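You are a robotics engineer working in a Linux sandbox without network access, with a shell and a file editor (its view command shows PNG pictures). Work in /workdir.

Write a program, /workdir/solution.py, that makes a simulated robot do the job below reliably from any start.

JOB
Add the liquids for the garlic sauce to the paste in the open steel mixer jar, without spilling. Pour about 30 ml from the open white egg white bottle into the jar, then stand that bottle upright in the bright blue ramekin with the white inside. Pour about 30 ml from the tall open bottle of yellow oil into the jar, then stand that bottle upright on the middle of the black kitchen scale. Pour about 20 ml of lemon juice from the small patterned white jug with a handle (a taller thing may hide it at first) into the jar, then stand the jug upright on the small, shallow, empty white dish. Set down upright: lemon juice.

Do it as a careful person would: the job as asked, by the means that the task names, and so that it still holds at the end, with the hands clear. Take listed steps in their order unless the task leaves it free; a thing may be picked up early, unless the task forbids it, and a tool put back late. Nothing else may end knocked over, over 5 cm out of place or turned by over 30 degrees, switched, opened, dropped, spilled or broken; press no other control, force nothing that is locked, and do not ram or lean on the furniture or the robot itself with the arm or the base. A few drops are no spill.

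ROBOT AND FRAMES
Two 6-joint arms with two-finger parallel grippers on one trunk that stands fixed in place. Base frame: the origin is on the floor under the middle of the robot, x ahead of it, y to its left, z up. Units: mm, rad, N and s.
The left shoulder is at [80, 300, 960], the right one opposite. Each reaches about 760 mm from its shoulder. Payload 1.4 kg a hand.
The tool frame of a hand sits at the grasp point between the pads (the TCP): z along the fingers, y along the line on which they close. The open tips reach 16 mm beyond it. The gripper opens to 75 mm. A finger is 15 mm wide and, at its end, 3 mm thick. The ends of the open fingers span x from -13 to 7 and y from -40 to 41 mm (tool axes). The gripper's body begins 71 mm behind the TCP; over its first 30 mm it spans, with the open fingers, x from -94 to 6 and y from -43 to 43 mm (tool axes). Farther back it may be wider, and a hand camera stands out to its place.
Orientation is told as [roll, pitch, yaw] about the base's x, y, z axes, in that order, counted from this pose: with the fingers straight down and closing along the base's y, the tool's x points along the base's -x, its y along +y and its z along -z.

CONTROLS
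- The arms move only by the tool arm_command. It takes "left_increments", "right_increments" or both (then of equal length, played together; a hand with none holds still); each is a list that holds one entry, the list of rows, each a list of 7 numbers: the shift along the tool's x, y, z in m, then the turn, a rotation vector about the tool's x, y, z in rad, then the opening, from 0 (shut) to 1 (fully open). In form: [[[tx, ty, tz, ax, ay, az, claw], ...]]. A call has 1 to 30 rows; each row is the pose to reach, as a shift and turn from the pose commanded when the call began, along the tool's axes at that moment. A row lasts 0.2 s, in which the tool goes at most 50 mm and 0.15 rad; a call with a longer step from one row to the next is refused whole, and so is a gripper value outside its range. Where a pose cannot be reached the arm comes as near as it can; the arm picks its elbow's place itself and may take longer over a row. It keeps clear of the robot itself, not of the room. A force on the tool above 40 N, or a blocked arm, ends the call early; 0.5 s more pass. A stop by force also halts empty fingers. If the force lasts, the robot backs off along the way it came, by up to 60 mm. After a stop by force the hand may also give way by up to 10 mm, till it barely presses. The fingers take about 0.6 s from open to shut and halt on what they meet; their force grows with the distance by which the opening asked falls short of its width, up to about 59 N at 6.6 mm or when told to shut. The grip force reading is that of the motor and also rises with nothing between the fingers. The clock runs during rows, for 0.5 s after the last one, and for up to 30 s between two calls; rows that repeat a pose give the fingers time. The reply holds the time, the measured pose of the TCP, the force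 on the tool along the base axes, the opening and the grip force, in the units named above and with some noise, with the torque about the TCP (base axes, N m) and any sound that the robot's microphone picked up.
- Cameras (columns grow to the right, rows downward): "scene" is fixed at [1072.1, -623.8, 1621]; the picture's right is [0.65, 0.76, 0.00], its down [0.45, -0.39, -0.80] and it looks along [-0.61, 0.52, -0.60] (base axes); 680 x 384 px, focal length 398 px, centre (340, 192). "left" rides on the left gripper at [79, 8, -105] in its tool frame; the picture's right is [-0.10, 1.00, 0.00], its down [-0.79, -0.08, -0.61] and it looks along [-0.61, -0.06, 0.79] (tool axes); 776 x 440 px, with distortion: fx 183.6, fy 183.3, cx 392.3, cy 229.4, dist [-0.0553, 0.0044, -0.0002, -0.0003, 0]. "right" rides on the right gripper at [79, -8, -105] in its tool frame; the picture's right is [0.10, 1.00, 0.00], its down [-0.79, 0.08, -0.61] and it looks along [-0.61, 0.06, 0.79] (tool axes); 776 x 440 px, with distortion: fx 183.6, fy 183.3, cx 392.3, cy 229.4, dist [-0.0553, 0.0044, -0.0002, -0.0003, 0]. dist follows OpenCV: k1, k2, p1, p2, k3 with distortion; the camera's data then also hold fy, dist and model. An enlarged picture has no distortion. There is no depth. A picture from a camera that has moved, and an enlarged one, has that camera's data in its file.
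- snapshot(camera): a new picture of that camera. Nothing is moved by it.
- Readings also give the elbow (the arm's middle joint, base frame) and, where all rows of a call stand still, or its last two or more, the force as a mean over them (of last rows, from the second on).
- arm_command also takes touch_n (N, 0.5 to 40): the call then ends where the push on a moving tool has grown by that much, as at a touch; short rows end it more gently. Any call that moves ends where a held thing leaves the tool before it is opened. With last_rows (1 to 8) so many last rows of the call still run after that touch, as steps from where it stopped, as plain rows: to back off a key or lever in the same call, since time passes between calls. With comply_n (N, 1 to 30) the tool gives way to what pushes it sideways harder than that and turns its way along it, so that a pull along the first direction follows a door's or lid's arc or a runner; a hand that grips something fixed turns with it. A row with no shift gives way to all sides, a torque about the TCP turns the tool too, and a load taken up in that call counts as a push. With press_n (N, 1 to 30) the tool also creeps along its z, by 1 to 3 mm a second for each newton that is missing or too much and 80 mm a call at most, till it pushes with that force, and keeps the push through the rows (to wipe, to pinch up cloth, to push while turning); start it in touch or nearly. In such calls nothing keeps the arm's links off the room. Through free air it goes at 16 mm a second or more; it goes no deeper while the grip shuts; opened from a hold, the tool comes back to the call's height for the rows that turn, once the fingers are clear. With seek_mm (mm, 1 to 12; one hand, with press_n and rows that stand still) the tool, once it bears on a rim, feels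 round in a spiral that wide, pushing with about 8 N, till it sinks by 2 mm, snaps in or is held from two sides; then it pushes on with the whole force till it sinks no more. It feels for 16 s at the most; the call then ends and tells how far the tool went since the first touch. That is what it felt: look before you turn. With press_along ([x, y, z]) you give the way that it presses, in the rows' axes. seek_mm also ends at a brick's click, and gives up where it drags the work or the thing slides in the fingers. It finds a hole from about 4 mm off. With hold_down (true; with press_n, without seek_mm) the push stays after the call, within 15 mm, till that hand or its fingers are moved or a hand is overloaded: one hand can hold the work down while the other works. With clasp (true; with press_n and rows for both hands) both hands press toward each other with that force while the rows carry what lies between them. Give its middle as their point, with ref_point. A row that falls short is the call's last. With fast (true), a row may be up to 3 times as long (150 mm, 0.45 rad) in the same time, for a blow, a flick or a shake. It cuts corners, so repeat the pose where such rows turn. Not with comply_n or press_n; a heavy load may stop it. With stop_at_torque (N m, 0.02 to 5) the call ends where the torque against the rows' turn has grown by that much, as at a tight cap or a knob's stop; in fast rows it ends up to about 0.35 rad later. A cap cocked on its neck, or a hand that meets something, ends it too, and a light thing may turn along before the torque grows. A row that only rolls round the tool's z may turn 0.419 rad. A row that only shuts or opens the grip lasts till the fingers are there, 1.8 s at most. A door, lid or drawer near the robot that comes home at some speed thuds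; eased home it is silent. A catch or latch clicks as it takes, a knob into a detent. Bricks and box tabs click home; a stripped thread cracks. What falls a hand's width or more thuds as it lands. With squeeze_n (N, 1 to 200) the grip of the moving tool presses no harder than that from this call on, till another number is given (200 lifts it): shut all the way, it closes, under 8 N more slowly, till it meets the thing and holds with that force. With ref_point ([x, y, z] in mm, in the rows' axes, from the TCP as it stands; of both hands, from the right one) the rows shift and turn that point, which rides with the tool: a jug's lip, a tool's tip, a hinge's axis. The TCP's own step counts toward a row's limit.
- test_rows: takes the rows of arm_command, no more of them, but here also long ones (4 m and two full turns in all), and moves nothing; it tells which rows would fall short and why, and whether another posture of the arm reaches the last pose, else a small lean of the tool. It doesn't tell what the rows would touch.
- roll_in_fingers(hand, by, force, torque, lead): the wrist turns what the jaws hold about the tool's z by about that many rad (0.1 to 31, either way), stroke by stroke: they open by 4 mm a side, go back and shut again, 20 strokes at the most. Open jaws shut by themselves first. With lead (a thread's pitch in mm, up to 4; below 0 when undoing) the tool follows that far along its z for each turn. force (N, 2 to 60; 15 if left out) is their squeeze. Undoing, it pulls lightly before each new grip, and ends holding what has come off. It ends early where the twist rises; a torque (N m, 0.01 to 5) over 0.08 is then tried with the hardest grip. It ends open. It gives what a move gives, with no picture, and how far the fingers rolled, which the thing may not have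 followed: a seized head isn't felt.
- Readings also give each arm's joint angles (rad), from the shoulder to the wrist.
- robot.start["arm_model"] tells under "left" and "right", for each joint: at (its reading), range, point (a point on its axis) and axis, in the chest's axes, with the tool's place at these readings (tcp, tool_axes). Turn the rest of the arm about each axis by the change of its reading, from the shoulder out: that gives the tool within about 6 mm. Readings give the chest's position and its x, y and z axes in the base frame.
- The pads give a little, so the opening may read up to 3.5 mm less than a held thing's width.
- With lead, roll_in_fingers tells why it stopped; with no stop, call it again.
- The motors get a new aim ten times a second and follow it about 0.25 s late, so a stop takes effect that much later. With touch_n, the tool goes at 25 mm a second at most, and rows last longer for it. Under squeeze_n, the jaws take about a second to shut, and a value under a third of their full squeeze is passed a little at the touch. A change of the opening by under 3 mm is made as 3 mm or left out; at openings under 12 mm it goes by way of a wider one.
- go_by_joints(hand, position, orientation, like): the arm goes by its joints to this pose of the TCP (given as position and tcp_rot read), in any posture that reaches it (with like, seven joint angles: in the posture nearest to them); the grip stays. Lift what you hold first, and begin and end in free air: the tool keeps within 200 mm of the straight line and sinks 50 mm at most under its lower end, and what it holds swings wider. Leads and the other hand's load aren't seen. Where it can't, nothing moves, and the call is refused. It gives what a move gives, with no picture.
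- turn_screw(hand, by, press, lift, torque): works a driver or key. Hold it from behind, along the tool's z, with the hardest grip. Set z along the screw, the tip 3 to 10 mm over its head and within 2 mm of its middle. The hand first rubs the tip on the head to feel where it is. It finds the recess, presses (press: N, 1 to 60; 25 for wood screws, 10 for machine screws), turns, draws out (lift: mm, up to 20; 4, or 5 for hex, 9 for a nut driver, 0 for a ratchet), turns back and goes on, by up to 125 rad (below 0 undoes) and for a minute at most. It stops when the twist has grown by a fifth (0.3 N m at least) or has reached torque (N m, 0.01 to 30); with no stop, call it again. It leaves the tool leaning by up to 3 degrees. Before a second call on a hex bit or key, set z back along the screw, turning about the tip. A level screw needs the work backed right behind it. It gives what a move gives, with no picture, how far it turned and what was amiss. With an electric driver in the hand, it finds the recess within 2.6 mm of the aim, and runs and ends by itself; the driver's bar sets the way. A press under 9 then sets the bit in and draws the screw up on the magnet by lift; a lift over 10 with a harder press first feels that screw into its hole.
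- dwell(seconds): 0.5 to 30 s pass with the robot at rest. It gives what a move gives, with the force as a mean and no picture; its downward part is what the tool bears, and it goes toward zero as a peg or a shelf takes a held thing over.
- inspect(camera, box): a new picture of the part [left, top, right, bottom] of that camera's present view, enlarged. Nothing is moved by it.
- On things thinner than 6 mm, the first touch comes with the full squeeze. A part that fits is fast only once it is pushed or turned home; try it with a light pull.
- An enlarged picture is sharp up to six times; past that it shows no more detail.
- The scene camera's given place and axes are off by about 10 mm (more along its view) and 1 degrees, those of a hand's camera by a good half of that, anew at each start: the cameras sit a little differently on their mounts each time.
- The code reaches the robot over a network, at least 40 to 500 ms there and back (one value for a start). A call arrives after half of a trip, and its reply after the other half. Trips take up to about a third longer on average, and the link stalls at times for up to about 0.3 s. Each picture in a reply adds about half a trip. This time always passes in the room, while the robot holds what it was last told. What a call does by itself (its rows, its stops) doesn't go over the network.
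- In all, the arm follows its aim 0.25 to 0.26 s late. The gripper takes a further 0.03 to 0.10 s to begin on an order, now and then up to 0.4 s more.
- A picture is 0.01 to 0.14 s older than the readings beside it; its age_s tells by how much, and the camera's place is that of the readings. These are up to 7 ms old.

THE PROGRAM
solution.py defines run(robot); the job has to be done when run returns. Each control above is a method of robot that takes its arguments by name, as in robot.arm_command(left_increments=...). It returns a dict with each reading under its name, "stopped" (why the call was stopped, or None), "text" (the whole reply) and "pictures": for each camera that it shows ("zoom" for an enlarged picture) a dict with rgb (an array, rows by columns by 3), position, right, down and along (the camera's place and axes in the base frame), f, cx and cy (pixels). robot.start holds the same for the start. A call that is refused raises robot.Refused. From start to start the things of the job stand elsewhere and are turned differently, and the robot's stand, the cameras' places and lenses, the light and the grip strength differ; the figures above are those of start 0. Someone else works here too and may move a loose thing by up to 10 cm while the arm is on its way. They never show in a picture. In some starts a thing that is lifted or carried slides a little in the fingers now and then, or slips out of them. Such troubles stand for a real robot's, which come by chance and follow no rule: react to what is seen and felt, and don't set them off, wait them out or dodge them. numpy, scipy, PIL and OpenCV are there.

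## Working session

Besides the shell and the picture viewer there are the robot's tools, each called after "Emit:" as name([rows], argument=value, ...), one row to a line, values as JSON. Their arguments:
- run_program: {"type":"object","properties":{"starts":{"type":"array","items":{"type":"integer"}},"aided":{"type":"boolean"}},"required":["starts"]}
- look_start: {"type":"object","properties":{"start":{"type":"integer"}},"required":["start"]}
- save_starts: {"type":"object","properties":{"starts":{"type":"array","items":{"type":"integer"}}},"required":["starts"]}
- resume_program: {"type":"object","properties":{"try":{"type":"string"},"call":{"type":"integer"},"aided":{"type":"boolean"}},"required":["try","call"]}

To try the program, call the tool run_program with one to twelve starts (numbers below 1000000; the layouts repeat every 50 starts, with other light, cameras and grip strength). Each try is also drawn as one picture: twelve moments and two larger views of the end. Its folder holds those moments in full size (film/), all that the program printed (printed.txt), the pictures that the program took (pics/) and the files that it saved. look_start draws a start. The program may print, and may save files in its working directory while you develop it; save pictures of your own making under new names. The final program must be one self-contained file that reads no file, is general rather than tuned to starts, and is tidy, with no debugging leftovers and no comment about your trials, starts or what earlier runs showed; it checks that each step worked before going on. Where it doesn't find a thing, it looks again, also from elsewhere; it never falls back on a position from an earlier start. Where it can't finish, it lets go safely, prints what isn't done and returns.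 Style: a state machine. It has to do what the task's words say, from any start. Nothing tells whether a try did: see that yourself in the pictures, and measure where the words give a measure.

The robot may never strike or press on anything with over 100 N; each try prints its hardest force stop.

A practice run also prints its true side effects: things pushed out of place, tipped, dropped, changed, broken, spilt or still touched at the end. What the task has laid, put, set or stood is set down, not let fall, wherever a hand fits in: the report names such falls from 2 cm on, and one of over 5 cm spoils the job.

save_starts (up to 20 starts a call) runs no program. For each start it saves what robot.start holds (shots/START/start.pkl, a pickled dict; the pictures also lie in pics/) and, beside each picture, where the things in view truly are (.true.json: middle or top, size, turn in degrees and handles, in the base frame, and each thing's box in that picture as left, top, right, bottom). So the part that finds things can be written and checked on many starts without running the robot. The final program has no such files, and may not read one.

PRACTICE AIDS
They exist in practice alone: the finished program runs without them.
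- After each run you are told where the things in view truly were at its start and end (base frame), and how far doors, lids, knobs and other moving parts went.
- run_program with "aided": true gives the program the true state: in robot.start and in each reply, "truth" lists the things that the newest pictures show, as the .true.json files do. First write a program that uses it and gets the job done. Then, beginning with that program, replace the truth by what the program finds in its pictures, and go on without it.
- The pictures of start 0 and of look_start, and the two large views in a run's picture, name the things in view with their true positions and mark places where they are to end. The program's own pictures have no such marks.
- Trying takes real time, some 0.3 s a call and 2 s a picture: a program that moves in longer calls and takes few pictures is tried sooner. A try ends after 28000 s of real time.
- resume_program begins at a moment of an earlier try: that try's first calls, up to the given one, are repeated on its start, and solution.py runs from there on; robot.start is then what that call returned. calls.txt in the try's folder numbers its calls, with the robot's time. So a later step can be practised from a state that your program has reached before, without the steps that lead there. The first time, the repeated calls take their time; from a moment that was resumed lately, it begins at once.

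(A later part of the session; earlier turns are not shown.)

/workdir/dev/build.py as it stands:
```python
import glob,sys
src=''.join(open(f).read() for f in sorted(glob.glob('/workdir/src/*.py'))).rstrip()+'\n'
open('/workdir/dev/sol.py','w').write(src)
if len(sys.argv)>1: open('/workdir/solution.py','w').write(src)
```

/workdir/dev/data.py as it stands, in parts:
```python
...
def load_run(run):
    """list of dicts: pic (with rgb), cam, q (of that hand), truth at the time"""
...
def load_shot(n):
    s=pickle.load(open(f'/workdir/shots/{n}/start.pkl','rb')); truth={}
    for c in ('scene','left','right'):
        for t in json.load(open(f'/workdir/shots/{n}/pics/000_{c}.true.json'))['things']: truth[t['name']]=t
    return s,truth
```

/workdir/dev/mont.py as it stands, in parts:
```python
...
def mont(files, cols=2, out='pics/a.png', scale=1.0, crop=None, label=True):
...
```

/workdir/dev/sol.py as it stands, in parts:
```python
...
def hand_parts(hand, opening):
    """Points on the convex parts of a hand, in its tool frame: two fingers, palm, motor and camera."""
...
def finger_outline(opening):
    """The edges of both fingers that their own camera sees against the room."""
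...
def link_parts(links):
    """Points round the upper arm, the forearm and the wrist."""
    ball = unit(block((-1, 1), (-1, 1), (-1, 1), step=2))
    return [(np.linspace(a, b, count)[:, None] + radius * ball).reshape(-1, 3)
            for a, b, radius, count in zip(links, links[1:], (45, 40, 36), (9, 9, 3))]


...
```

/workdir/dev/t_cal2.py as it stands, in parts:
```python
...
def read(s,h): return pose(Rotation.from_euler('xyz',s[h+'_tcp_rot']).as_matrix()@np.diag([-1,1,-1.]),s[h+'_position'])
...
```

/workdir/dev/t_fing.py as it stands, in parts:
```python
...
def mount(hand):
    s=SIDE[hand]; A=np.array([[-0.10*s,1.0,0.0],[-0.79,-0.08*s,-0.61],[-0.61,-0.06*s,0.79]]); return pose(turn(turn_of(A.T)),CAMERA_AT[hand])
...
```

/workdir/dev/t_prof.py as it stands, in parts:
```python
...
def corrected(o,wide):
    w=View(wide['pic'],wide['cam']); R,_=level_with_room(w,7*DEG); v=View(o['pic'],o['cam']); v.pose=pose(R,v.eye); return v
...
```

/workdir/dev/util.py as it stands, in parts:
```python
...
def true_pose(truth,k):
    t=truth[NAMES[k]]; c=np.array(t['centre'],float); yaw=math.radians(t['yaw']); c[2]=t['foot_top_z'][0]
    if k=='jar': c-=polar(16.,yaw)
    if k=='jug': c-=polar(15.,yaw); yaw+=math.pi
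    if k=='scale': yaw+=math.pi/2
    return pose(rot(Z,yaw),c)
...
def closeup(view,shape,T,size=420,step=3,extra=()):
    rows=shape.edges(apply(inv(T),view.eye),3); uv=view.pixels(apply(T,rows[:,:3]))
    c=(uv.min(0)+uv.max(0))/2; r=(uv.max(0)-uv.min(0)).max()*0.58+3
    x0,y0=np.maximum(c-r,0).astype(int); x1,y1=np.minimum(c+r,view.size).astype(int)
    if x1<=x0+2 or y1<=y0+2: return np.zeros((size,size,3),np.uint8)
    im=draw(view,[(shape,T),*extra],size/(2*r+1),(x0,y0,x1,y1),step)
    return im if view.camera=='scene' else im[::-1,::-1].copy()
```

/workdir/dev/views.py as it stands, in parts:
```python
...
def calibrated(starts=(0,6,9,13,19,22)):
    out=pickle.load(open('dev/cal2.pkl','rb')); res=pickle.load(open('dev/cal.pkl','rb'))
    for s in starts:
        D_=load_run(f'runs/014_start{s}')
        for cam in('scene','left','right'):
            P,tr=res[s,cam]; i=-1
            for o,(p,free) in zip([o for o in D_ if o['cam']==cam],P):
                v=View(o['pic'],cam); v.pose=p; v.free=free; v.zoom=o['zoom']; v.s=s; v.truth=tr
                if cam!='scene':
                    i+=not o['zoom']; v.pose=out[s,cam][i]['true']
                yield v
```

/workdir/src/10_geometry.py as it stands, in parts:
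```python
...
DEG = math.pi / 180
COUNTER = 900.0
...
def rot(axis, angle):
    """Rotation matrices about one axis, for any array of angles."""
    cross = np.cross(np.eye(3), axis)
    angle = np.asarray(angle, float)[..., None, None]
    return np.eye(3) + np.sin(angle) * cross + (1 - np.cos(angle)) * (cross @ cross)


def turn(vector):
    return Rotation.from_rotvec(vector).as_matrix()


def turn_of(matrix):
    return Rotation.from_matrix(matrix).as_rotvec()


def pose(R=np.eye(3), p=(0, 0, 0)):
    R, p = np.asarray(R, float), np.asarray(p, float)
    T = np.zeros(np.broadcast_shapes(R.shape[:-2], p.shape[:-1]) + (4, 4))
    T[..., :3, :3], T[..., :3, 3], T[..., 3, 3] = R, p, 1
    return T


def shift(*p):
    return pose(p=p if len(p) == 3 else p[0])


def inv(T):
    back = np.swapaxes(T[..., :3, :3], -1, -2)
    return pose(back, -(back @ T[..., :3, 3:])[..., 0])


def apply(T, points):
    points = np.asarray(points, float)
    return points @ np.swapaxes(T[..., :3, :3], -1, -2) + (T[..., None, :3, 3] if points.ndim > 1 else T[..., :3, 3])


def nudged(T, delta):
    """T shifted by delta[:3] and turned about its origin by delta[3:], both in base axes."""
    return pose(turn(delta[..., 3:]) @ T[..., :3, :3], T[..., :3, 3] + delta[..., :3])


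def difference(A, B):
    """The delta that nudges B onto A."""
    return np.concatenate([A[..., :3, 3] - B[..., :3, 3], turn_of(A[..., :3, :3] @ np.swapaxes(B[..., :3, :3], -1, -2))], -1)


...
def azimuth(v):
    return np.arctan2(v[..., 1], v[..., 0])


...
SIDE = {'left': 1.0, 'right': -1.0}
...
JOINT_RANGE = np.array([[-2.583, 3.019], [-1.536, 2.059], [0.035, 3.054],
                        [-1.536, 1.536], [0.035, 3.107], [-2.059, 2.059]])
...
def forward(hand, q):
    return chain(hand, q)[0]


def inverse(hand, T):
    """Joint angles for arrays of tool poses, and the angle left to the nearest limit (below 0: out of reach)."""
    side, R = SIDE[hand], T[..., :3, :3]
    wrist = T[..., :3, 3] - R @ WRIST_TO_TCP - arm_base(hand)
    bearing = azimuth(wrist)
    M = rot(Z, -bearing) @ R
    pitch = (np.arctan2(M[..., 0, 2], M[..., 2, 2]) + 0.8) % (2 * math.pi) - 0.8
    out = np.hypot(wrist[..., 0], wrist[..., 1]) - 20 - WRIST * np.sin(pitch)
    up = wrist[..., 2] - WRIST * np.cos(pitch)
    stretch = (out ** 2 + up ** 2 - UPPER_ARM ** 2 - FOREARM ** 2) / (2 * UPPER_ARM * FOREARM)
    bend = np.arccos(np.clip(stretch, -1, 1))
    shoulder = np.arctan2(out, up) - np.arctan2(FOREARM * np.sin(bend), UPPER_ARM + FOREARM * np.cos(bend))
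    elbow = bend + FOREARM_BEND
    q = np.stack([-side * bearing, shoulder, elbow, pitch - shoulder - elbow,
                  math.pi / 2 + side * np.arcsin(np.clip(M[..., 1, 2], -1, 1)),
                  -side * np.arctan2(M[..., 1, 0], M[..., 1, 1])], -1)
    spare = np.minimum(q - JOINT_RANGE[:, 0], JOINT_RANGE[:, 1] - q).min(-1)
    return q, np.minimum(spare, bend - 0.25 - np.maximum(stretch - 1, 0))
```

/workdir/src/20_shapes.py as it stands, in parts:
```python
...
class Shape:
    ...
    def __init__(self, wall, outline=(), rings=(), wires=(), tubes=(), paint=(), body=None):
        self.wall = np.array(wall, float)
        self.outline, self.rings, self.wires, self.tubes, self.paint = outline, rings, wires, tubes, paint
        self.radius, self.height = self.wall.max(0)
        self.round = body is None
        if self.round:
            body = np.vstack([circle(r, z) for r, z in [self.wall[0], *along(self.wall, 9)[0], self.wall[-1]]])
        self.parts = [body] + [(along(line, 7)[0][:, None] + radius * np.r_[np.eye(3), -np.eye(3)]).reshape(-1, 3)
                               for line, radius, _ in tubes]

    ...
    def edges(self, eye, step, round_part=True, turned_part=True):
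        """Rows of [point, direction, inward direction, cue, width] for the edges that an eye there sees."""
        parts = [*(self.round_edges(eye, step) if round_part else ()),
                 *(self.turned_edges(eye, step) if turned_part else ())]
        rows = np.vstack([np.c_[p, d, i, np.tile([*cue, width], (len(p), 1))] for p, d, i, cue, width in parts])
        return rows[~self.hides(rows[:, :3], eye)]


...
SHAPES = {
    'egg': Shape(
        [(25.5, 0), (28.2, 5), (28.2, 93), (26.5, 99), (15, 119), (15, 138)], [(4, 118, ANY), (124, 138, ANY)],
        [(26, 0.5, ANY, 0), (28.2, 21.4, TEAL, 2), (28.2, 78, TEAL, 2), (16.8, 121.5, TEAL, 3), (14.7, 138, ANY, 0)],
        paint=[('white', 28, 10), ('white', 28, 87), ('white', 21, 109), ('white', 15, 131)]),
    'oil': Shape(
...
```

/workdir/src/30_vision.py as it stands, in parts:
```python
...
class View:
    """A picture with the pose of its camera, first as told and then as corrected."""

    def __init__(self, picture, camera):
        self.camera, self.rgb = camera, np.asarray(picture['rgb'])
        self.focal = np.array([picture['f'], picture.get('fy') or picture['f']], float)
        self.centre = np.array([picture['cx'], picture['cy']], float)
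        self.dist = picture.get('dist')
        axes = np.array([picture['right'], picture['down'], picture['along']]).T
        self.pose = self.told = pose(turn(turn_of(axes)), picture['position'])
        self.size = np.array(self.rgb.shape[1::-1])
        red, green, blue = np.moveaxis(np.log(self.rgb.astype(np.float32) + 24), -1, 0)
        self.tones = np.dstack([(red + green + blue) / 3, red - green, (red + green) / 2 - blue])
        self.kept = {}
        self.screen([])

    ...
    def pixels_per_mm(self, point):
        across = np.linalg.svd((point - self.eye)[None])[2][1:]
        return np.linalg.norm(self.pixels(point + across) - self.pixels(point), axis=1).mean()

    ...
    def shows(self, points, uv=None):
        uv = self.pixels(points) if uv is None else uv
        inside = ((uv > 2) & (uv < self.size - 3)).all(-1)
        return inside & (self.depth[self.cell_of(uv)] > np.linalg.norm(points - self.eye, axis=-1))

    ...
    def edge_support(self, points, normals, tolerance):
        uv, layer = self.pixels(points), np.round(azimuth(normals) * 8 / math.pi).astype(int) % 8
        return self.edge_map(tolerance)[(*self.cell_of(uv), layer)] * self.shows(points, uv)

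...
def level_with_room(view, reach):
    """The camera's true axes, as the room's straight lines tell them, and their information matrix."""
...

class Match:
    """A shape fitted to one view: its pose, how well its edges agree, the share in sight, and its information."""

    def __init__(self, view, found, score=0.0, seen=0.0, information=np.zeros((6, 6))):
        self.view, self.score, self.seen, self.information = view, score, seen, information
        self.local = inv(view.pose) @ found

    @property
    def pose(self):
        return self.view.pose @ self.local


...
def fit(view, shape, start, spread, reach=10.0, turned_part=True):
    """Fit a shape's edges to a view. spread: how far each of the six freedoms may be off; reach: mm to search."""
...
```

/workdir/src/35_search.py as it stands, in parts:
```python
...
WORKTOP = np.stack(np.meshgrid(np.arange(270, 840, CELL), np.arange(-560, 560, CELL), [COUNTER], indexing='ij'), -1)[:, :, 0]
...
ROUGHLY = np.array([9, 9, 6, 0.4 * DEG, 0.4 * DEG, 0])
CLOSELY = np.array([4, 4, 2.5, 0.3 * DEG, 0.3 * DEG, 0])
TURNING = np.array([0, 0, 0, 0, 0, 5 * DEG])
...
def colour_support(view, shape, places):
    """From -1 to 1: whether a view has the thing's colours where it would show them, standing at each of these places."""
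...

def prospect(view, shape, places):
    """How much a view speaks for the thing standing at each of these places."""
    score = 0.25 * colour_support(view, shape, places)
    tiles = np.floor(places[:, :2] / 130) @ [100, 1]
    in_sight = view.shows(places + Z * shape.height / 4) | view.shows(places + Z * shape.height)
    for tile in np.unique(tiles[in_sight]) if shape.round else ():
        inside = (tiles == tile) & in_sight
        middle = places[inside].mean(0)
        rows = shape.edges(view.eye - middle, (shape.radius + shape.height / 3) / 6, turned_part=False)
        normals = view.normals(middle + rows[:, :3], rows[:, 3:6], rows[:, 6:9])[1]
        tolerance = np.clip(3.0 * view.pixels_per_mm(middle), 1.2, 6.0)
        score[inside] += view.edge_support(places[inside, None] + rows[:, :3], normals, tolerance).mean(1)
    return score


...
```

```bash
cd /workdir; python3 - <<'E'
p='src/35_search.py'; s=open(p).read()
old=s[s.index('def prospect('):]
s=s.replace(old,'''def prospect(view, shape, places, yaw):
    """How well a view's edges agree with the thing standing at each of these places."""
    score, R = np.zeros(len(places)), rot(Z, yaw)
    tiles = np.floor(places[:, :2] / 130) @ [100, 1]
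    in_sight = view.shows(places + Z * shape.height / 4) | view.shows(places + Z * shape.height)
    for tile in np.unique(tiles[in_sight]):
        inside = (tiles == tile) & in_sight
        middle = places[inside].mean(0)
        rows = shape.edges((view.eye - middle) @ R, (shape.span + shape.height / 3) / 6, turned_part=not shape.round)
        points = rows[:, :3] @ R.T
        normals = view.normals(middle + points, rows[:, 3:6] @ R.T, rows[:, 6:9] @ R.T)[1]
        tolerance = np.clip((3.0 if shape.round else 5.0) * view.pixels_per_mm(middle), 1.2, 6.0)
        score[inside] = view.edge_support(places[inside, None] + points, normals, tolerance).mean(1)
    return score


def turn_support(view, shape, T, angles):
    """How well a view agrees with the thing's handle, spout or display at each of these turns."""
    scale = view.pixels_per_mm(T[:3, 3])
    scores = []
    for turned in T @ pose(rot(Z, angles)):
        rows = shape.edges(apply(inv(turned), view.eye), 4.0, round_part=False)
        points, R = apply(turned, rows[:, :3]), turned[:3, :3]
        normals = view.normals(points, rows[:, 3:6] @ R.T, rows[:, 6:9] @ R.T)[1]
        support = view.edge_support(points, normals, np.clip(2.0 * scale, 1.0, 6.0))
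        scores.append((support - 0.2 * view.shows(points)).sum())
    return np.array(scores)


def likely_poses(views, shape, allowed, blur, count):
    """The best poses for a thing, each as a list with the pose within blur cells that each view likes best."""
    window = np.ones((2 * blur + 1,) * 2, np.uint8)
    colours = np.full((len(views),) + allowed.shape, -1, np.float32)
    colours[:, allowed] = [0.25 * colour_support(view, shape, WORKTOP[allowed]) for view in views]
    yaws = np.arange(1 if shape.round else 18) * 10 * DEG
    if not shape.round:
        allowed = allowed & (colours.sum(0) >= np.sort(colours.sum(0), None)[-1500])
    maps = np.repeat(colours[None], len(yaws), 0)
    maps[:, :, allowed] += [[prospect(view, shape, WORKTOP[allowed], yaw) for view in views] for yaw in yaws]
    total = np.array([sum(cv2.dilate(layer, window) + 0.3 * layer for layer in layers) for layers in maps])
    total[:, ~allowed] = -np.inf
    for _ in range(count):
        k, i, j = np.unravel_index(np.argmax(total), total.shape)
        near = np.s_[max(i - blur, 0):i + blur + 1, max(j - blur, 0):j + blur + 1]
        cells = WORKTOP[near].reshape(-1, 3)
        cost = 0.004 * np.linalg.norm(cells - WORKTOP[i, j], axis=1)
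        yield [pose(rot(Z, yaws[k]), cells[np.argmax(layer[near].ravel() - cost)]) for layer in maps[k]]
        total[:, np.linalg.norm(WORKTOP - WORKTOP[i, j], axis=2) < shape.span] = -np.inf


''')
open(p,'w').write(s)
p='src/20_shapes.py'; s=open(p).read()
s=s.replace("""        self.parts = [body] +""","""        self.span = np.abs(body[:, :2]).max()
        self.parts = [body] +""")
open(p,'w').write(s)
p='src/30_vision.py'; s=open(p).read()
s=s.replace('''    def __init__(self, picture, camera):
        self.camera, self.rgb = camera, np.asarray(picture['rgb'])
''','''    def __init__(self, picture, camera, postures):
        self.camera, self.postures, self.rgb = camera, postures, np.asarray(picture['rgb'])
        self.level = self.fingers = None
''')
s=s.replace('''"""A picture with the pose of its camera, first as told and then as corrected."""''','''"""A picture with the pose of its camera, as told and as corrected, and each arm's joint angles and opening."""''')
s=s.replace('''        self.local = inv(view.pose) @ found
''','''        self.local = inv(view.pose) @ found
        self.weight = weight_of(information, [1.5, 1.5, 1.5, 0.5 * DEG, 0.5 * DEG, 2 * DEG])
''')
s=s.replace('''class Match:''','''def weight_of(information, slack):
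    """The matrix that scales an error to standard deviations, allowing for some slack besides."""
    slack = np.asarray(slack, float)
    size, axes = np.linalg.eigh(information * np.outer(slack, slack))
    size = np.maximum(size, 0)
    return np.sqrt(size / (1 + size))[:, None] * axes.T / slack


class Match:''')
s=s.replace("self.view, self.score, self.seen, self.information = view, score, seen, information","self.view, self.score, self.seen = view, score, seen")
open(p,'w').write(s)
E
cat > src/40_world.py <<'E'
# ---------------------------------------------------------------- calibration and what stands where

# An arm's errors: six joint offsets, a shift, and its camera's shift and turn on the mount.
ARM_SPREAD = np.r_[np.array([0.7, 0.5, 1.0, 2.5, 2.2, 3.5]) * DEG, [15] * 3, [5] * 3, [0.7 * DEG] * 3]
SCENE_SPREAD = np.r_[[12] * 3, [1.2 * DEG] * 3]


def joint_angles(readings, hand):
    return np.delete(readings[hand + '_joint angles'], 2)


class Calibration:
    """What the readings miss: the errors of each arm and of the scene camera."""

    def __init__(self, start):
        self.errors = {'left': np.zeros(15), 'right': np.zeros(15), 'scene': np.zeros(6)}
        self.home = {hand: joint_angles(start, hand) for hand in SIDE}
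        self.mount = {hand: inv(forward(hand, self.home[hand])) @ View(start['pictures'][hand], hand, {}).told for hand in SIDE}

    def chain(self, hand, q):
        T, links = chain(hand, q + self.errors[hand][:6])
        return shift(self.errors[hand][6:9]) @ T, links + self.errors[hand][6:9]

    def tool(self, hand, q):
        return self.chain(hand, q)[0]

    def joints(self, hand, T):
        """The readings at which the tool truly is at T, and the angle that they leave to the nearest limit."""
        q, spare = inverse(hand, shift(-self.errors[hand][6:9]) @ T)
        q = q - self.errors[hand][:6]
        return q, np.minimum(spare, np.minimum(inverse(hand, forward(hand, q))[1], room_in_range(q)))

    def camera_in_hand(self, hand):
        return nudged(self.mount[hand], self.errors[hand][9:])

    def camera(self, view):
        if view.camera == 'scene':
            return nudged(view.told, self.errors['scene'])
        return self.tool(view.camera, view.postures[view.camera][0]) @ self.camera_in_hand(view.camera)

    def arm_parts(self, hand, q, opening):
        T, links = self.chain(hand, q)
        return [apply(T, part) for part in hand_parts(hand, opening)] + link_parts(links)

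    def robot_parts(self, view):
        return [part for hand, posture in view.postures.items() for part in self.arm_parts(hand, *posture)]

    def take_bearings(self, view):
        """Measure how a wide view lies to the room's lines, and where it has its own fingers."""
        view.pose = self.camera(view)
        if view.camera != 'scene':
            q, opening = view.postures[view.camera]
            match = fit(view, finger_outline(opening), self.tool(view.camera, q), np.r_[6, 6, 6, [DEG] * 3], 14)
            view.fingers = match.local[:3, 3] if match.score > 0.55 else None
        view.screen(self.robot_parts(view))
        axes, information = level_with_room(view, (4 if view.camera == 'scene' else 11) * DEG)
        view.level = axes, weight_of(information, [0.2 * DEG] * 3)

    def adjust(self, views, things):
        """Solve for all errors and the things' places at once."""
        def misfit(x):
            self.errors = dict(left=x[:15], right=x[15:30], scene=x[30:36])
            for view in views:
                view.pose = self.camera(view)
            rows = [x[:36] / np.r_[ARM_SPREAD, ARM_SPREAD, SCENE_SPREAD]]
            rows += [(self.tool(hand, q) - forward(hand, q))[:3, 3] / 5 for hand, q in self.home.items()]
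            measured = [view.level[1] @ turn_of(view.pose[:3, :3] @ view.level[0].T) for view in views if view.level]
            measured += [(inv(self.camera_in_hand(view.camera))[:3, 3] - view.fingers) / 0.8
                         for view in views if view.fingers is not None]
            for thing, place in zip(things, x[36:].reshape(-1, 3)):
                measured += list(thing.misfit(place))
            return np.concatenate(rows + [damped(row) for row in measured])

        start = np.concatenate([*self.errors.values(), *(thing.place for thing in things)])
        scale = np.r_[ARM_SPREAD, ARM_SPREAD, SCENE_SPREAD, [10, 10, 0.1] * len(things)]
        x = least_squares(misfit, start, x_scale=scale, ftol=1e-3, max_nfev=20).x
        misfit(x)
        for thing, place in zip(things, x[36:].reshape(-1, 3)):
            thing.pose = standing(place)


def damped(error):
    """An error in standard deviations, scaled so that a gross one weighs little."""
    size = (error ** 2).sum(-1, keepdims=True) / 16 + 1e-9
    return error * np.sqrt(np.log1p(size) / size)


def standing(place):
    return pose(rot(Z, place[2]), [place[0], place[1], COUNTER])


class Thing:
    def __init__(self, name):
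        self.name, self.shape = name, SHAPES[name]
        self.pose, self.matches = None, []

    @property
    def place(self):
        return np.r_[self.pose[:2, 3], azimuth(self.pose[:3, 0])]

    def parts(self):
        return [apply(self.pose, part) for part in self.shape.parts]

    def misfit(self, place):
        errors = difference(np.array([match.pose for match in self.matches]), standing(place))
        return np.einsum('nij,nj->ni', [match.weight for match in self.matches], errors)

    def settle(self, matches):
        """Stand the thing where these matches have it."""
        self.matches = matches
        self.pose = max(matches, key=lambda match: match.score * match.seen).pose
        self.pose = standing(least_squares(lambda place: damped(self.misfit(place)).ravel(), self.place, x_scale=[10, 10, 0.1]).x)


def evidence(matches):
    return sum((match.score - 0.28) * match.seen for match in matches)


class World:
    """The things found so far, and the means to find them."""

    def __init__(self, start):
        self.calibration = Calibration(start)
        self.things = {name: Thing(name) for name in SHAPES}

    def others(self, *but):
        return [thing for thing in self.things.values() if thing.pose is not None and thing not in but]

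    def screen(self, views, thing):
        parts = [part for other in self.others(thing) for part in other.parts()]
        for view in views:
            view.screen(parts + self.calibration.robot_parts(view))

    def candidates(self, thing, views, allowed, blur):
        spread = (ROUGHLY if blur > 1 else CLOSELY) + (0 if thing.shape.round else TURNING)
        for starts in likely_poses(views, thing.shape, allowed, blur, 5):
            matches = [fit(view, thing.shape, start, spread, turned_part=not thing.shape.round) for view, start in zip(views, starts)]
            yield [match for match in matches if match.seen > 0.25]

    def find(self, thing, views, blur=1, near=None):
        """Search the counter, or the part of it near a place, for a thing."""
        self.screen(views, thing)
        allowed = np.ones(WORKTOP.shape[:2], bool) if near is None else np.linalg.norm(WORKTOP - near, axis=2) < 135
        for other in self.others(thing):
            allowed &= np.linalg.norm(WORKTOP[..., :2] - other.pose[:2, 3], axis=2) > 0.7 * (other.shape.span + thing.shape.span)
        found = sorted(self.candidates(thing, views, allowed, blur), key=evidence, reverse=True)
        thing.debug = [(evidence(m), len(m), np.mean([x.score for x in m]) if m else 0, np.median([x.pose[:3, 3] for x in m], 0) if m else np.zeros(3)) for m in found]
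        matches = [match for match in found[0] if match.score > 0.33]
        if not matches:
            return False
        thing.settle(matches)
        return True

    def refine(self, thing, views):
        """Fit a found thing anew, with its turn."""
        self.screen(views, thing)
        start, shape = thing.pose, thing.shape
        turnable = len(shape.wires) + len(shape.tubes) > 0
        if turnable:
            angles = np.arange(0, 360, 6 if shape.round else 180) * DEG
            centres = {match.view: match.pose[:3, 3] for match in thing.matches}
            support = sum(turn_support(view, shape, pose(start[:3, :3], centres.get(view, start[:3, 3])), angles) for view in views)
            start = start @ pose(rot(Z, angles[np.argmax(support)]))
        matches = [fit(view, shape, start, CLOSELY + turnable * TURNING, 7) for view in views]
        matches = [match for match in matches if match.seen > 0.25 and match.score > 0.33]
        if matches:
            thing.settle(matches)


E
python3 - <<'E'
p='/workdir/src/10_geometry.py'; s=open(p).read()
s=s.replace('''    spare = np.minimum(q - JOINT_RANGE[:, 0], JOINT_RANGE[:, 1] - q).min(-1)
    return q, np.minimum(spare, bend''','''    return q, np.minimum(room_in_range(q), bend''')
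s=s.replace('''def inverse(hand, T):''','''def room_in_range(q):
    return np.minimum(q - JOINT_RANGE[:, 0], JOINT_RANGE[:, 1] - q).min(-1)


def inverse(hand, T):''')
open(p,'w').write(s)
E
python3 dev/build.py; cat > dev/t_search.py <<'E'
from util import *
import sys
cal=pickle.load(open('dev/cal2.pkl','rb'))
def views_of(s,postures=(0,2,3)):
    D_=load_run(f'runs/014_start{s}'); V=[]; idx={'left':-1,'right':-1}
    for o in D_:
        cam=o['cam']; v=View(o['pic'],cam,{h:(joint_angles(o['last'],h),75.) for h in SIDE}); v.zoom=o['zoom']
        if cam!='scene':
            idx[cam]+=not o['zoom']; v.true=cal[s,cam][idx[cam]]['true']
            if idx[cam] not in postures: continue
        V.append(v)
    return V,D_[0]['all']
for s in map(int,sys.argv[1:]):
    V,tr=views_of(s); W=World(load_shot(s)[0]); C=W.calibration; t=time.time()
    for v in V:
        if not v.zoom: C.take_bearings(v)
    C.adjust(V,[]); print(s,'bearings',round(time.time()-t,1),[(v.pose-v.true)[:3,3].round() for v in V if v.camera!='scene' and not v.zoom][:2])
    for n,k in enumerate(['jar','oil','egg','ramekin','scale','dish','jug']):
        t=time.time(); T=true_pose(tr,k); th=W.things[k]
        ok=W.find(th,V,2 if n<3 else 1); t1=time.time(); W.refine(th,V) if n>2 else 0; t2=time.time(); C.adjust(V,W.others())
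        print('  ',k,ok,round(t1-t,1),round(t2-t1,1),round(time.time()-t2,1),' '.join(f'[{e:.2f} n{n_} {m:.2f} d{np.linalg.norm(p-T[:3,3]):.0f}]' for e,n_,m,p in th.debug))
    for th in W.others(): W.refine(th,V)
    C.adjust(V,W.others())
    E=np.array([difference(th.pose,true_pose(tr,th.name))[[0,1,5]] for th in W.others()]); m=np.median(E[:,:2],0)
    print('   shift',m,' '.join(f'{th.name} {(e[:2]-m).round(1)} {e[2]/DEG*(th.name in "jar jug scale"):.0f}' for th,e in zip(W.others(),E)))
    print('   cams',np.array([(v.pose-v.true)[:3,3]-[*m,0] for v in V if v.camera!='scene' and not v.zoom]).round(1).tolist())
E
(python3 dev/t_search.py 0 6 9 > /tmp/a.txt 2>&1 &) ; python3 dev/t_search.py 13 19 22; sleep 5; cat /tmp/a.txt
```

```text
13 bearings 2.0 [array([ 6.,  2., -1.]), array([4., 1., 3.])]
   jar True 5.7 0.0 0.5 [3.24 n12 0.64 d9] [-1.07 n10 0.15 d326] [-1.10 n11 0.15 d351] [-1.11 n11 0.15 d353] [-1.23 n10 0.13 d405]
   oil True 2.6 0.0 0.5 [1.54 n11 0.50 d9] [1.19 n10 0.42 d11] [0.57 n11 0.30 d8] [0.24 n11 0.35 d16] [-0.12 n11 0.27 d28]
   egg True 2.9 0.0 1.0 [1.95 n11 0.48 d7] [0.15 n11 0.30 d8] [-0.23 n11 0.25 d11] [-0.72 n11 0.21 d49] [-1.40 n11 0.14 d50]
   ramekin True 1.5 0.1 1.2 [1.66 n9 0.50 d10] [-0.35 n3 0.02 d377] [-0.82 n7 0.04 d536] [-1.22 n8 0.07 d46] [-1.75 n8 0.02 d47]
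   scale True 3.6 0.4 1.0 [3.65 n10 0.79 d9] [0.19 n4 0.34 d826] [-0.19 n5 0.24 d910] [-0.62 n9 0.18 d539] [-1.22 n9 0.13 d99]
   dish True 1.3 0.2 1.7 [3.40 n10 0.71 d8] [-1.01 n12 0.16 d333] [-1.23 n12 0.13 d291] [-1.38 n10 0.13 d224] [-1.49 n12 0.13 d137]
   jug True 1.0 0.7 1.1 [1.30 n9 0.45 d311] [-0.00 n10 0.26 d375] [-0.75 n11 0.21 d320] [-0.87 n9 0.17 d201] [-1.04 n11 0.18 d313]
   shift [ 7.96 -1.48] egg [-1.   3.7] 0 oil [ 1.1 -0.1] -0 jug [  21.3 -308.3] 36 jar [0.  1.3] 1 ramekin [0.8 3.7] 0 dish [-1.1  0. ] -0 scale [-0.4 -1.7] 0
   cams [[-1.7, 5.5, 2.0], [-4.5, -1.1, 1.9], [-2.3, 3.2, 4.6], [-3.2, -0.3, 3.4], [-2.4, 2.8, 2.4], [-2.6, -1.8, 2.9]]
19 bearings 2.2 [array([ 6., -1., -1.]), array([ 5., -1., -1.])]
   jar True 4.4 0.0 0.4 [2.59 n12 0.60 d11] [-0.94 n11 0.17 d306] [-0.97 n12 0.18 d255] [-1.00 n10 0.17 d352] [-1.27 n10 0.12 d430]
   oil True 2.1 0.0 2.8 [1.30 n11 0.42 d9] [0.35 n10 0.31 d15] [-0.04 n11 0.27 d20] [-0.31 n11 0.25 d26] [-0.47 n10 0.21 d278]
   egg True 2.4 0.0 1.2 [1.30 n8 0.48 d7] [-0.51 n9 0.22 d503] [-0.67 n10 0.19 d549] [-0.97 n9 0.15 d479] [-1.09 n9 0.15 d445]
   ramekin True 1.3 0.2 0.7 [1.39 n7 0.50 d8] [-0.62 n7 0.10 d686] [-1.07 n7 0.07 d48] [-1.26 n9 0.06 d519] [-1.32 n6 0.05 d45]
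   scale True 3.3 0.4 0.8 [3.48 n8 0.79 d8] [-0.63 n11 0.20 d544] [-0.70 n8 0.17 d106] [-1.22 n10 0.14 d643] [-1.27 n11 0.15 d518]
   dish True 1.2 0.1 1.6 [2.41 n7 0.66 d7] [-0.36 n9 0.24 d96] [-0.59 n8 0.20 d456] [-0.85 n12 0.18 d310] [-0.98 n11 0.16 d332]
   jug True 0.8 0.6 1.2 [0.14 n9 0.29 d264] [-0.14 n7 0.26 d145] [-0.64 n7 0.19 d188] [-0.69 n7 0.18 d265] [-0.73 n10 0.17 d197]
   shift [7.27 0.26] egg [-1.8  1.6] -0 oil [ 1.1 -3.5] 0 jug [176.  186.1] -65 jar [0. 0.] -6 ramekin [0.3 1.2] -0 dish [-1.2 -2.6] -0 scale [-0.2 -3.5] 0
   cams [[-1.0, 0.9, 2.0], [-1.5, -4.1, 0.5], [7.1, -0.1, -3.7], [-1.8, -5.5, -0.4], [-2.3, 1.5, 0.8], [-1.7, -4.9, 2.2]]
22 bearings 1.6 [array([ 5., -2.,  0.]), array([ 2., -1., -1.])]
   jar True 4.5 0.0 0.5 [2.51 n12 0.57 d5] [-0.74 n11 0.18 d127] [-1.06 n9 0.14 d353] [-1.08 n9 0.14 d363] [-1.10 n9 0.14 d357]
   oil True 2.1 0.0 0.9 [1.80 n10 0.55 d7] [1.46 n10 0.47 d10] [1.42 n10 0.46 d5] [0.17 n10 0.29 d6] [-0.07 n10 0.27 d32]
   egg True 2.3 0.0 1.0 [1.42 n10 0.48 d5] [-1.06 n11 0.15 d50] [-1.10 n9 0.15 d422] [-1.10 n8 0.13 d558] [-1.40 n11 0.12 d100]
   ramekin True 1.5 0.2 1.2 [2.66 n7 0.66 d6] [-0.57 n4 0.04 d254] [-1.43 n7 0.04 d823] [-1.71 n9 0.05 d43] [-1.77 n7 0.01 d50]
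   scale True 3.3 0.5 1.0 [3.59 n8 0.81 d6] [0.48 n7 0.42 d797] [0.25 n7 0.38 d462] [-0.31 n8 0.24 d103] [-0.97 n9 0.12 d106]
   dish True 1.5 0.1 0.8 [2.87 n10 0.63 d6] [-0.73 n9 0.17 d263] [-0.88 n8 0.17 d443] [-1.33 n9 0.13 d93] [-1.47 n11 0.10 d106]
   jug True 1.1 0.5 1.3 [1.58 n9 0.47 d6] [-0.05 n9 0.28 d94] [-0.44 n9 0.22 d71] [-0.46 n9 0.21 d236] [-0.70 n9 0.19 d67]
   shift [ 5.27 -0.8 ] egg [0.7 1.3] -0 oil [-0.1 -0.7] -0 jug [0.4 0. ] 1 jar [ 1.4 -0.1] 92 ramekin [0.  1.4] -0 dish [-0.1  0.2] 0 scale [-0.7 -2.4] 0
   cams [[0.3, 2.3, 0.7], [-0.5, -2.9, 0.8], [0.7, 2.0, 1.9], [-0.2, -1.9, 3.6], [-1.0, 2.1, 1.3], [-2.2, -3.8, 0.6]]
0 bearings 2.0 [array([ 5., -1., -2.]), array([3., 2., 4.])]
   jar True 5.3 0.0 0.5 [2.26 n10 0.55 d7] [-0.35 n10 0.23 d209] [-0.79 n11 0.18 d261] [-0.88 n10 0.15 d382] [-0.95 n11 0.16 d310]
   oil True 2.0 0.0 0.8 [1.77 n10 0.51 d6] [1.13 n10 0.43 d12] [1.12 n9 0.42 d5] [0.74 n10 0.38 d4] [0.18 n10 0.30 d13]
   egg True 2.2 0.0 1.4 [1.50 n9 0.50 d5] [1.14 n9 0.44 d8] [0.75 n10 0.35 d22] [-0.92 n9 0.15 d331] [-1.09 n10 0.12 d299]
   ramekin True 1.5 0.1 1.8 [1.81 n8 0.57 d6] [-1.31 n8 0.02 d42] [-1.57 n8 0.03 d47] [-1.59 n8 0.05 d43] [-1.84 n11 0.07 d557]
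   scale True 4.2 0.2 0.9 [3.43 n10 0.78 d4] [0.09 n8 0.31 d277] [-0.11 n9 0.26 d343] [-0.63 n8 0.18 d539] [-1.10 n8 0.12 d122]
   dish True 1.2 0.2 1.5 [3.07 n9 0.72 d4] [-0.51 n9 0.20 d158] [-0.52 n9 0.18 d181] [-0.81 n8 0.14 d91] [-0.84 n10 0.19 d68]
   jug True 0.9 0.6 0.8 [0.84 n5 0.46 d5] [0.06 n7 0.28 d553] [-0.19 n9 0.24 d345] [-0.44 n8 0.20 d309] [-0.61 n8 0.19 d396]
   shift [ 5.21 -0.63] egg [-2.   3.7] -0 oil [0.1 0. ] -0 jug [ 1.6 -0.2] -1 jar [ 1.1 -0.5] 100 ramekin [-0.6  2.5] -0 dish [0.  0.4] -0 scale [-0.7 -1. ] -0
   cams [[-2.4, 1.8, 0.3], [-3.9, 0.2, 4.8], [0.0, 1.3, 0.7], [-2.2, -0.6, 3.3], [-3.1, 0.2, 2.8], [-1.6, -0.7, 0.6]]
6 bearings 1.4 [array([6., 1., 1.]), array([ 3., -1.,  1.])]
   jar True 4.7 0.0 0.6 [3.17 n11 0.62 d8] [-0.96 n10 0.17 d298] [-0.98 n12 0.17 d261] [-0.98 n11 0.17 d223] [-1.11 n9 0.13 d371]
   oil True 2.4 0.0 1.1 [1.74 n11 0.48 d7] [1.02 n11 0.36 d29] [0.89 n11 0.37 d7] [0.87 n11 0.39 d7] [0.37 n11 0.33 d23]
   egg True 2.3 0.0 1.3 [2.20 n11 0.50 d4] [0.09 n11 0.28 d13] [-0.96 n11 0.18 d51] [-1.04 n11 0.17 d51] [-1.39 n11 0.15 d78]
   ramekin True 1.2 0.1 0.7 [2.28 n8 0.60 d7] [-0.78 n7 0.14 d852] [-1.16 n10 0.06 d180] [-1.56 n9 0.05 d45] [-1.77 n9 0.04 d48]
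   scale True 3.1 0.4 1.2 [3.19 n8 0.81 d6] [0.56 n6 0.45 d800] [-0.03 n7 0.26 d945] [-0.17 n5 0.21 d905] [-0.55 n8 0.19 d104]
   dish True 1.2 0.1 1.5 [4.01 n9 0.75 d5] [-0.48 n11 0.22 d422] [-0.64 n10 0.19 d355] [-1.32 n10 0.13 d290] [-1.46 n10 0.11 d313]
   jug True 0.8 0.5 0.8 [0.75 n6 0.43 d5] [0.03 n7 0.30 d222] [-0.00 n10 0.26 d401] [-0.74 n10 0.19 d264] [-0.79 n10 0.19 d294]
   shift [ 5.04 -1.38] egg [-1.   1.3] -0 oil [ 0.  -0.3] -0 jug [0.9 0.5] -1 jar [0.5 0. ] -2 ramekin [0.7 1.1] -0 dish [-0.6 -0.9] -0 scale [-0.8 -1.5] 0
   cams [[-0.6, 1.5, 1.3], [-1.6, -0.7, 2.2], [-0.8, 1.4, 0.9], [0.1, 1.8, 0.2], [-0.7, 0.7, -1.9], [-0.7, -1.8, 0.7]]
9 bearings 2.3 [array([ 3.,  3., -1.]), array([ 3.,  0., -0.])]
   jar True 4.9 0.0 0.5 [2.78 n11 0.59 d4] [-0.94 n11 0.18 d316] [-0.97 n11 0.17 d257] [-1.00 n11 0.17 d303] [-1.09 n10 0.16 d288]
   oil True 2.3 0.0 0.5 [1.66 n7 0.55 d6] [1.34 n8 0.46 d7] [-0.37 n9 0.22 d324] [-0.39 n9 0.22 d313] [-0.44 n8 0.20 d31]
   egg True 2.5 0.0 0.9 [1.40 n8 0.48 d5] [0.54 n8 0.33 d13] [-0.64 n11 0.22 d538] [-1.01 n11 0.17 d497] [-1.22 n11 0.16 d490]
   ramekin True 1.6 0.2 0.6 [1.63 n7 0.59 d6] [-1.17 n7 0.02 d142] [-1.18 n6 0.02 d47] [-1.34 n8 0.10 d470] [-1.46 n6 0.02 d49]
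   scale True 3.6 0.2 1.8 [3.19 n7 0.83 d3] [-0.56 n7 0.17 d111] [-0.74 n7 0.17 d660] [-0.82 n8 0.17 d531] [-1.50 n11 0.11 d506]
   dish True 1.5 0.2 1.0 [3.84 n8 0.77 d3] [-0.72 n11 0.22 d411] [-0.79 n11 0.20 d430] [-1.13 n11 0.17 d457] [-1.74 n11 0.12 d439]
   jug True 1.0 0.5 1.4 [1.28 n7 0.49 d5] [0.32 n11 0.31 d198] [-0.11 n10 0.27 d166] [-0.97 n11 0.19 d226] [-1.55 n11 0.14 d172]
   shift [4.2  0.82] egg [-0.7  1.9] 0 oil [0.5 1.4] -0 jug [ 0.  -1.3] -0 jar [ 0.1 -0.3] 4 ramekin [0.3 1.8] 0 dish [-1.2  0. ] -0 scale [-1.5 -1.2] -0
   cams [[-0.9, 3.2, 1.2], [-2.6, 0.5, 1.1], [-2.3, 14.3, 6.7], [-0.3, 0.3, 1.3], [-0.7, 2.9, 1.9], [-5.5, -2.1, 4.3]]
```

```bash
cd /workdir; cat > dev/t_show.py <<'E'
from util import *
import sys
from t_views import views_of
ims=[]
k=sys.argv[1]
for s in map(int,sys.argv[2:]):
    V,tr=views_of(s); W=World(load_shot(s)[0]); C=W.calibration
    for v in V:
        if not v.zoom: C.take_bearings(v)
    C.adjust(V,[])
    for n,kk in enumerate(['jar','oil','egg','ramekin','scale','dish']):
        W.find(W.things[kk],V,2 if n<3 else 1); C.adjust(V,W.others())
    m=np.median([difference(th.pose,true_pose(tr,th.name))[:3] for th in W.others()],0)
    T=shift(m)@true_pose(tr,k); W.screen(V,W.things[k]); row=[]
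    for v in V:
        f=fit(v,SHAPES[k],T,CLOSELY+TURNING); g=fit(v,SHAPES[k],T,CLOSELY,turned_part=False)
        if f.seen>0.05:
            im=closeup(v,SHAPES[k],f.pose,170,step=7); im=cv2.resize(im,(170,170))
            cv2.putText(im,f'{v.camera[0]} {f.score:.2f} {g.score:.2f} {f.seen:.2f}',(2,12),0,0.45,(0,160,0),1)
            cv2.putText(im,f'{prospect(v,SHAPES[k],T[None,:3,3],0)[0]:.2f} c{colour_support(v,SHAPES[k],T[None,:3,3])[0]:.2f}',(2,165),0,0.45,(255,0,0),1); row.append(im)
    ims+=(row+[row[0]*0]*9)[:9]
mont(ims,9)
E
python3 - <<'E'
s=open('/workdir/dev/t_search.py').read()
a=s.index('for s in map'); open('/workdir/dev/t_views.py','w').write(s[:a]); open('/workdir/dev/t_search.py','w').write('from t_views import *\n'+s[a:])
E
python3 dev/t_show.py jug 13 19 0 6
```

```text
(no output)
```

View /workdir/pics/a.png

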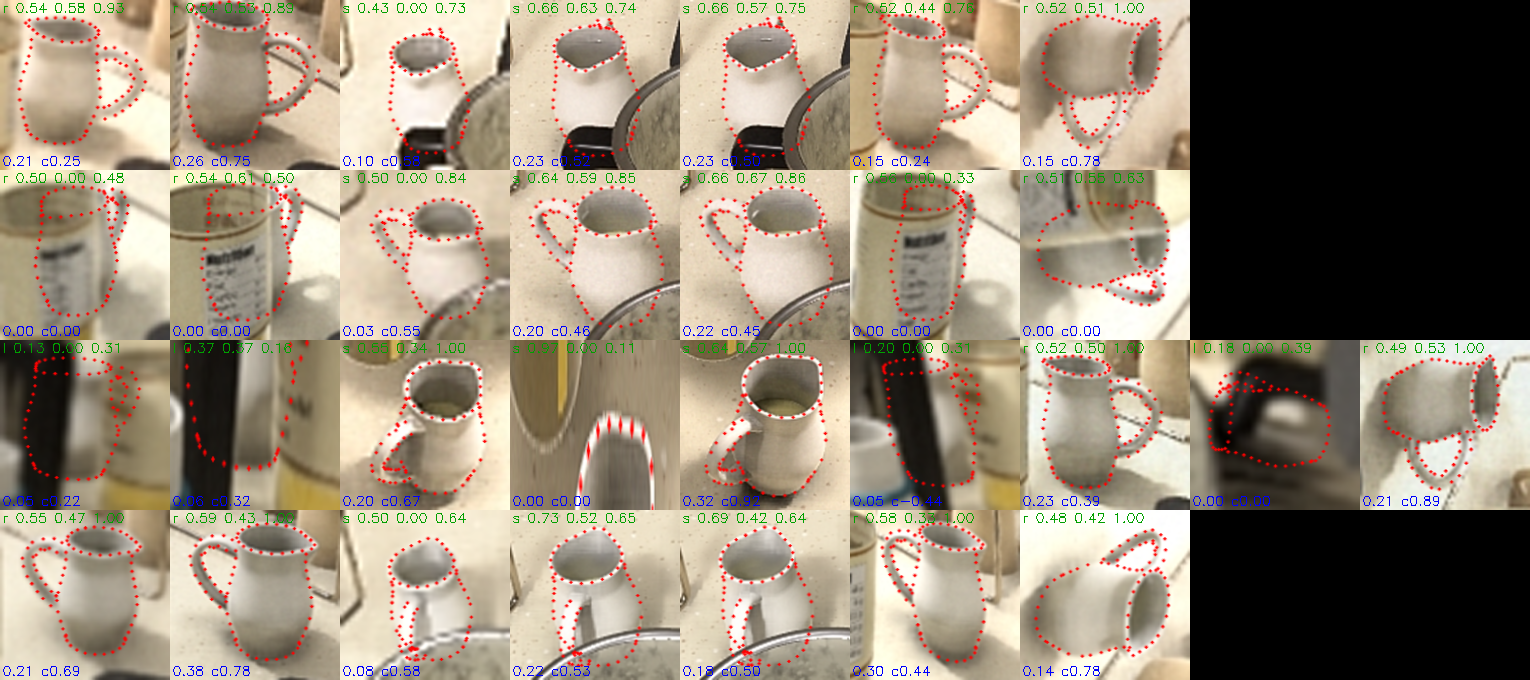

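```bash
cd /workdir; python3 dev/t_show.py jar 0 22 19 9
```

```text
(no output)
```

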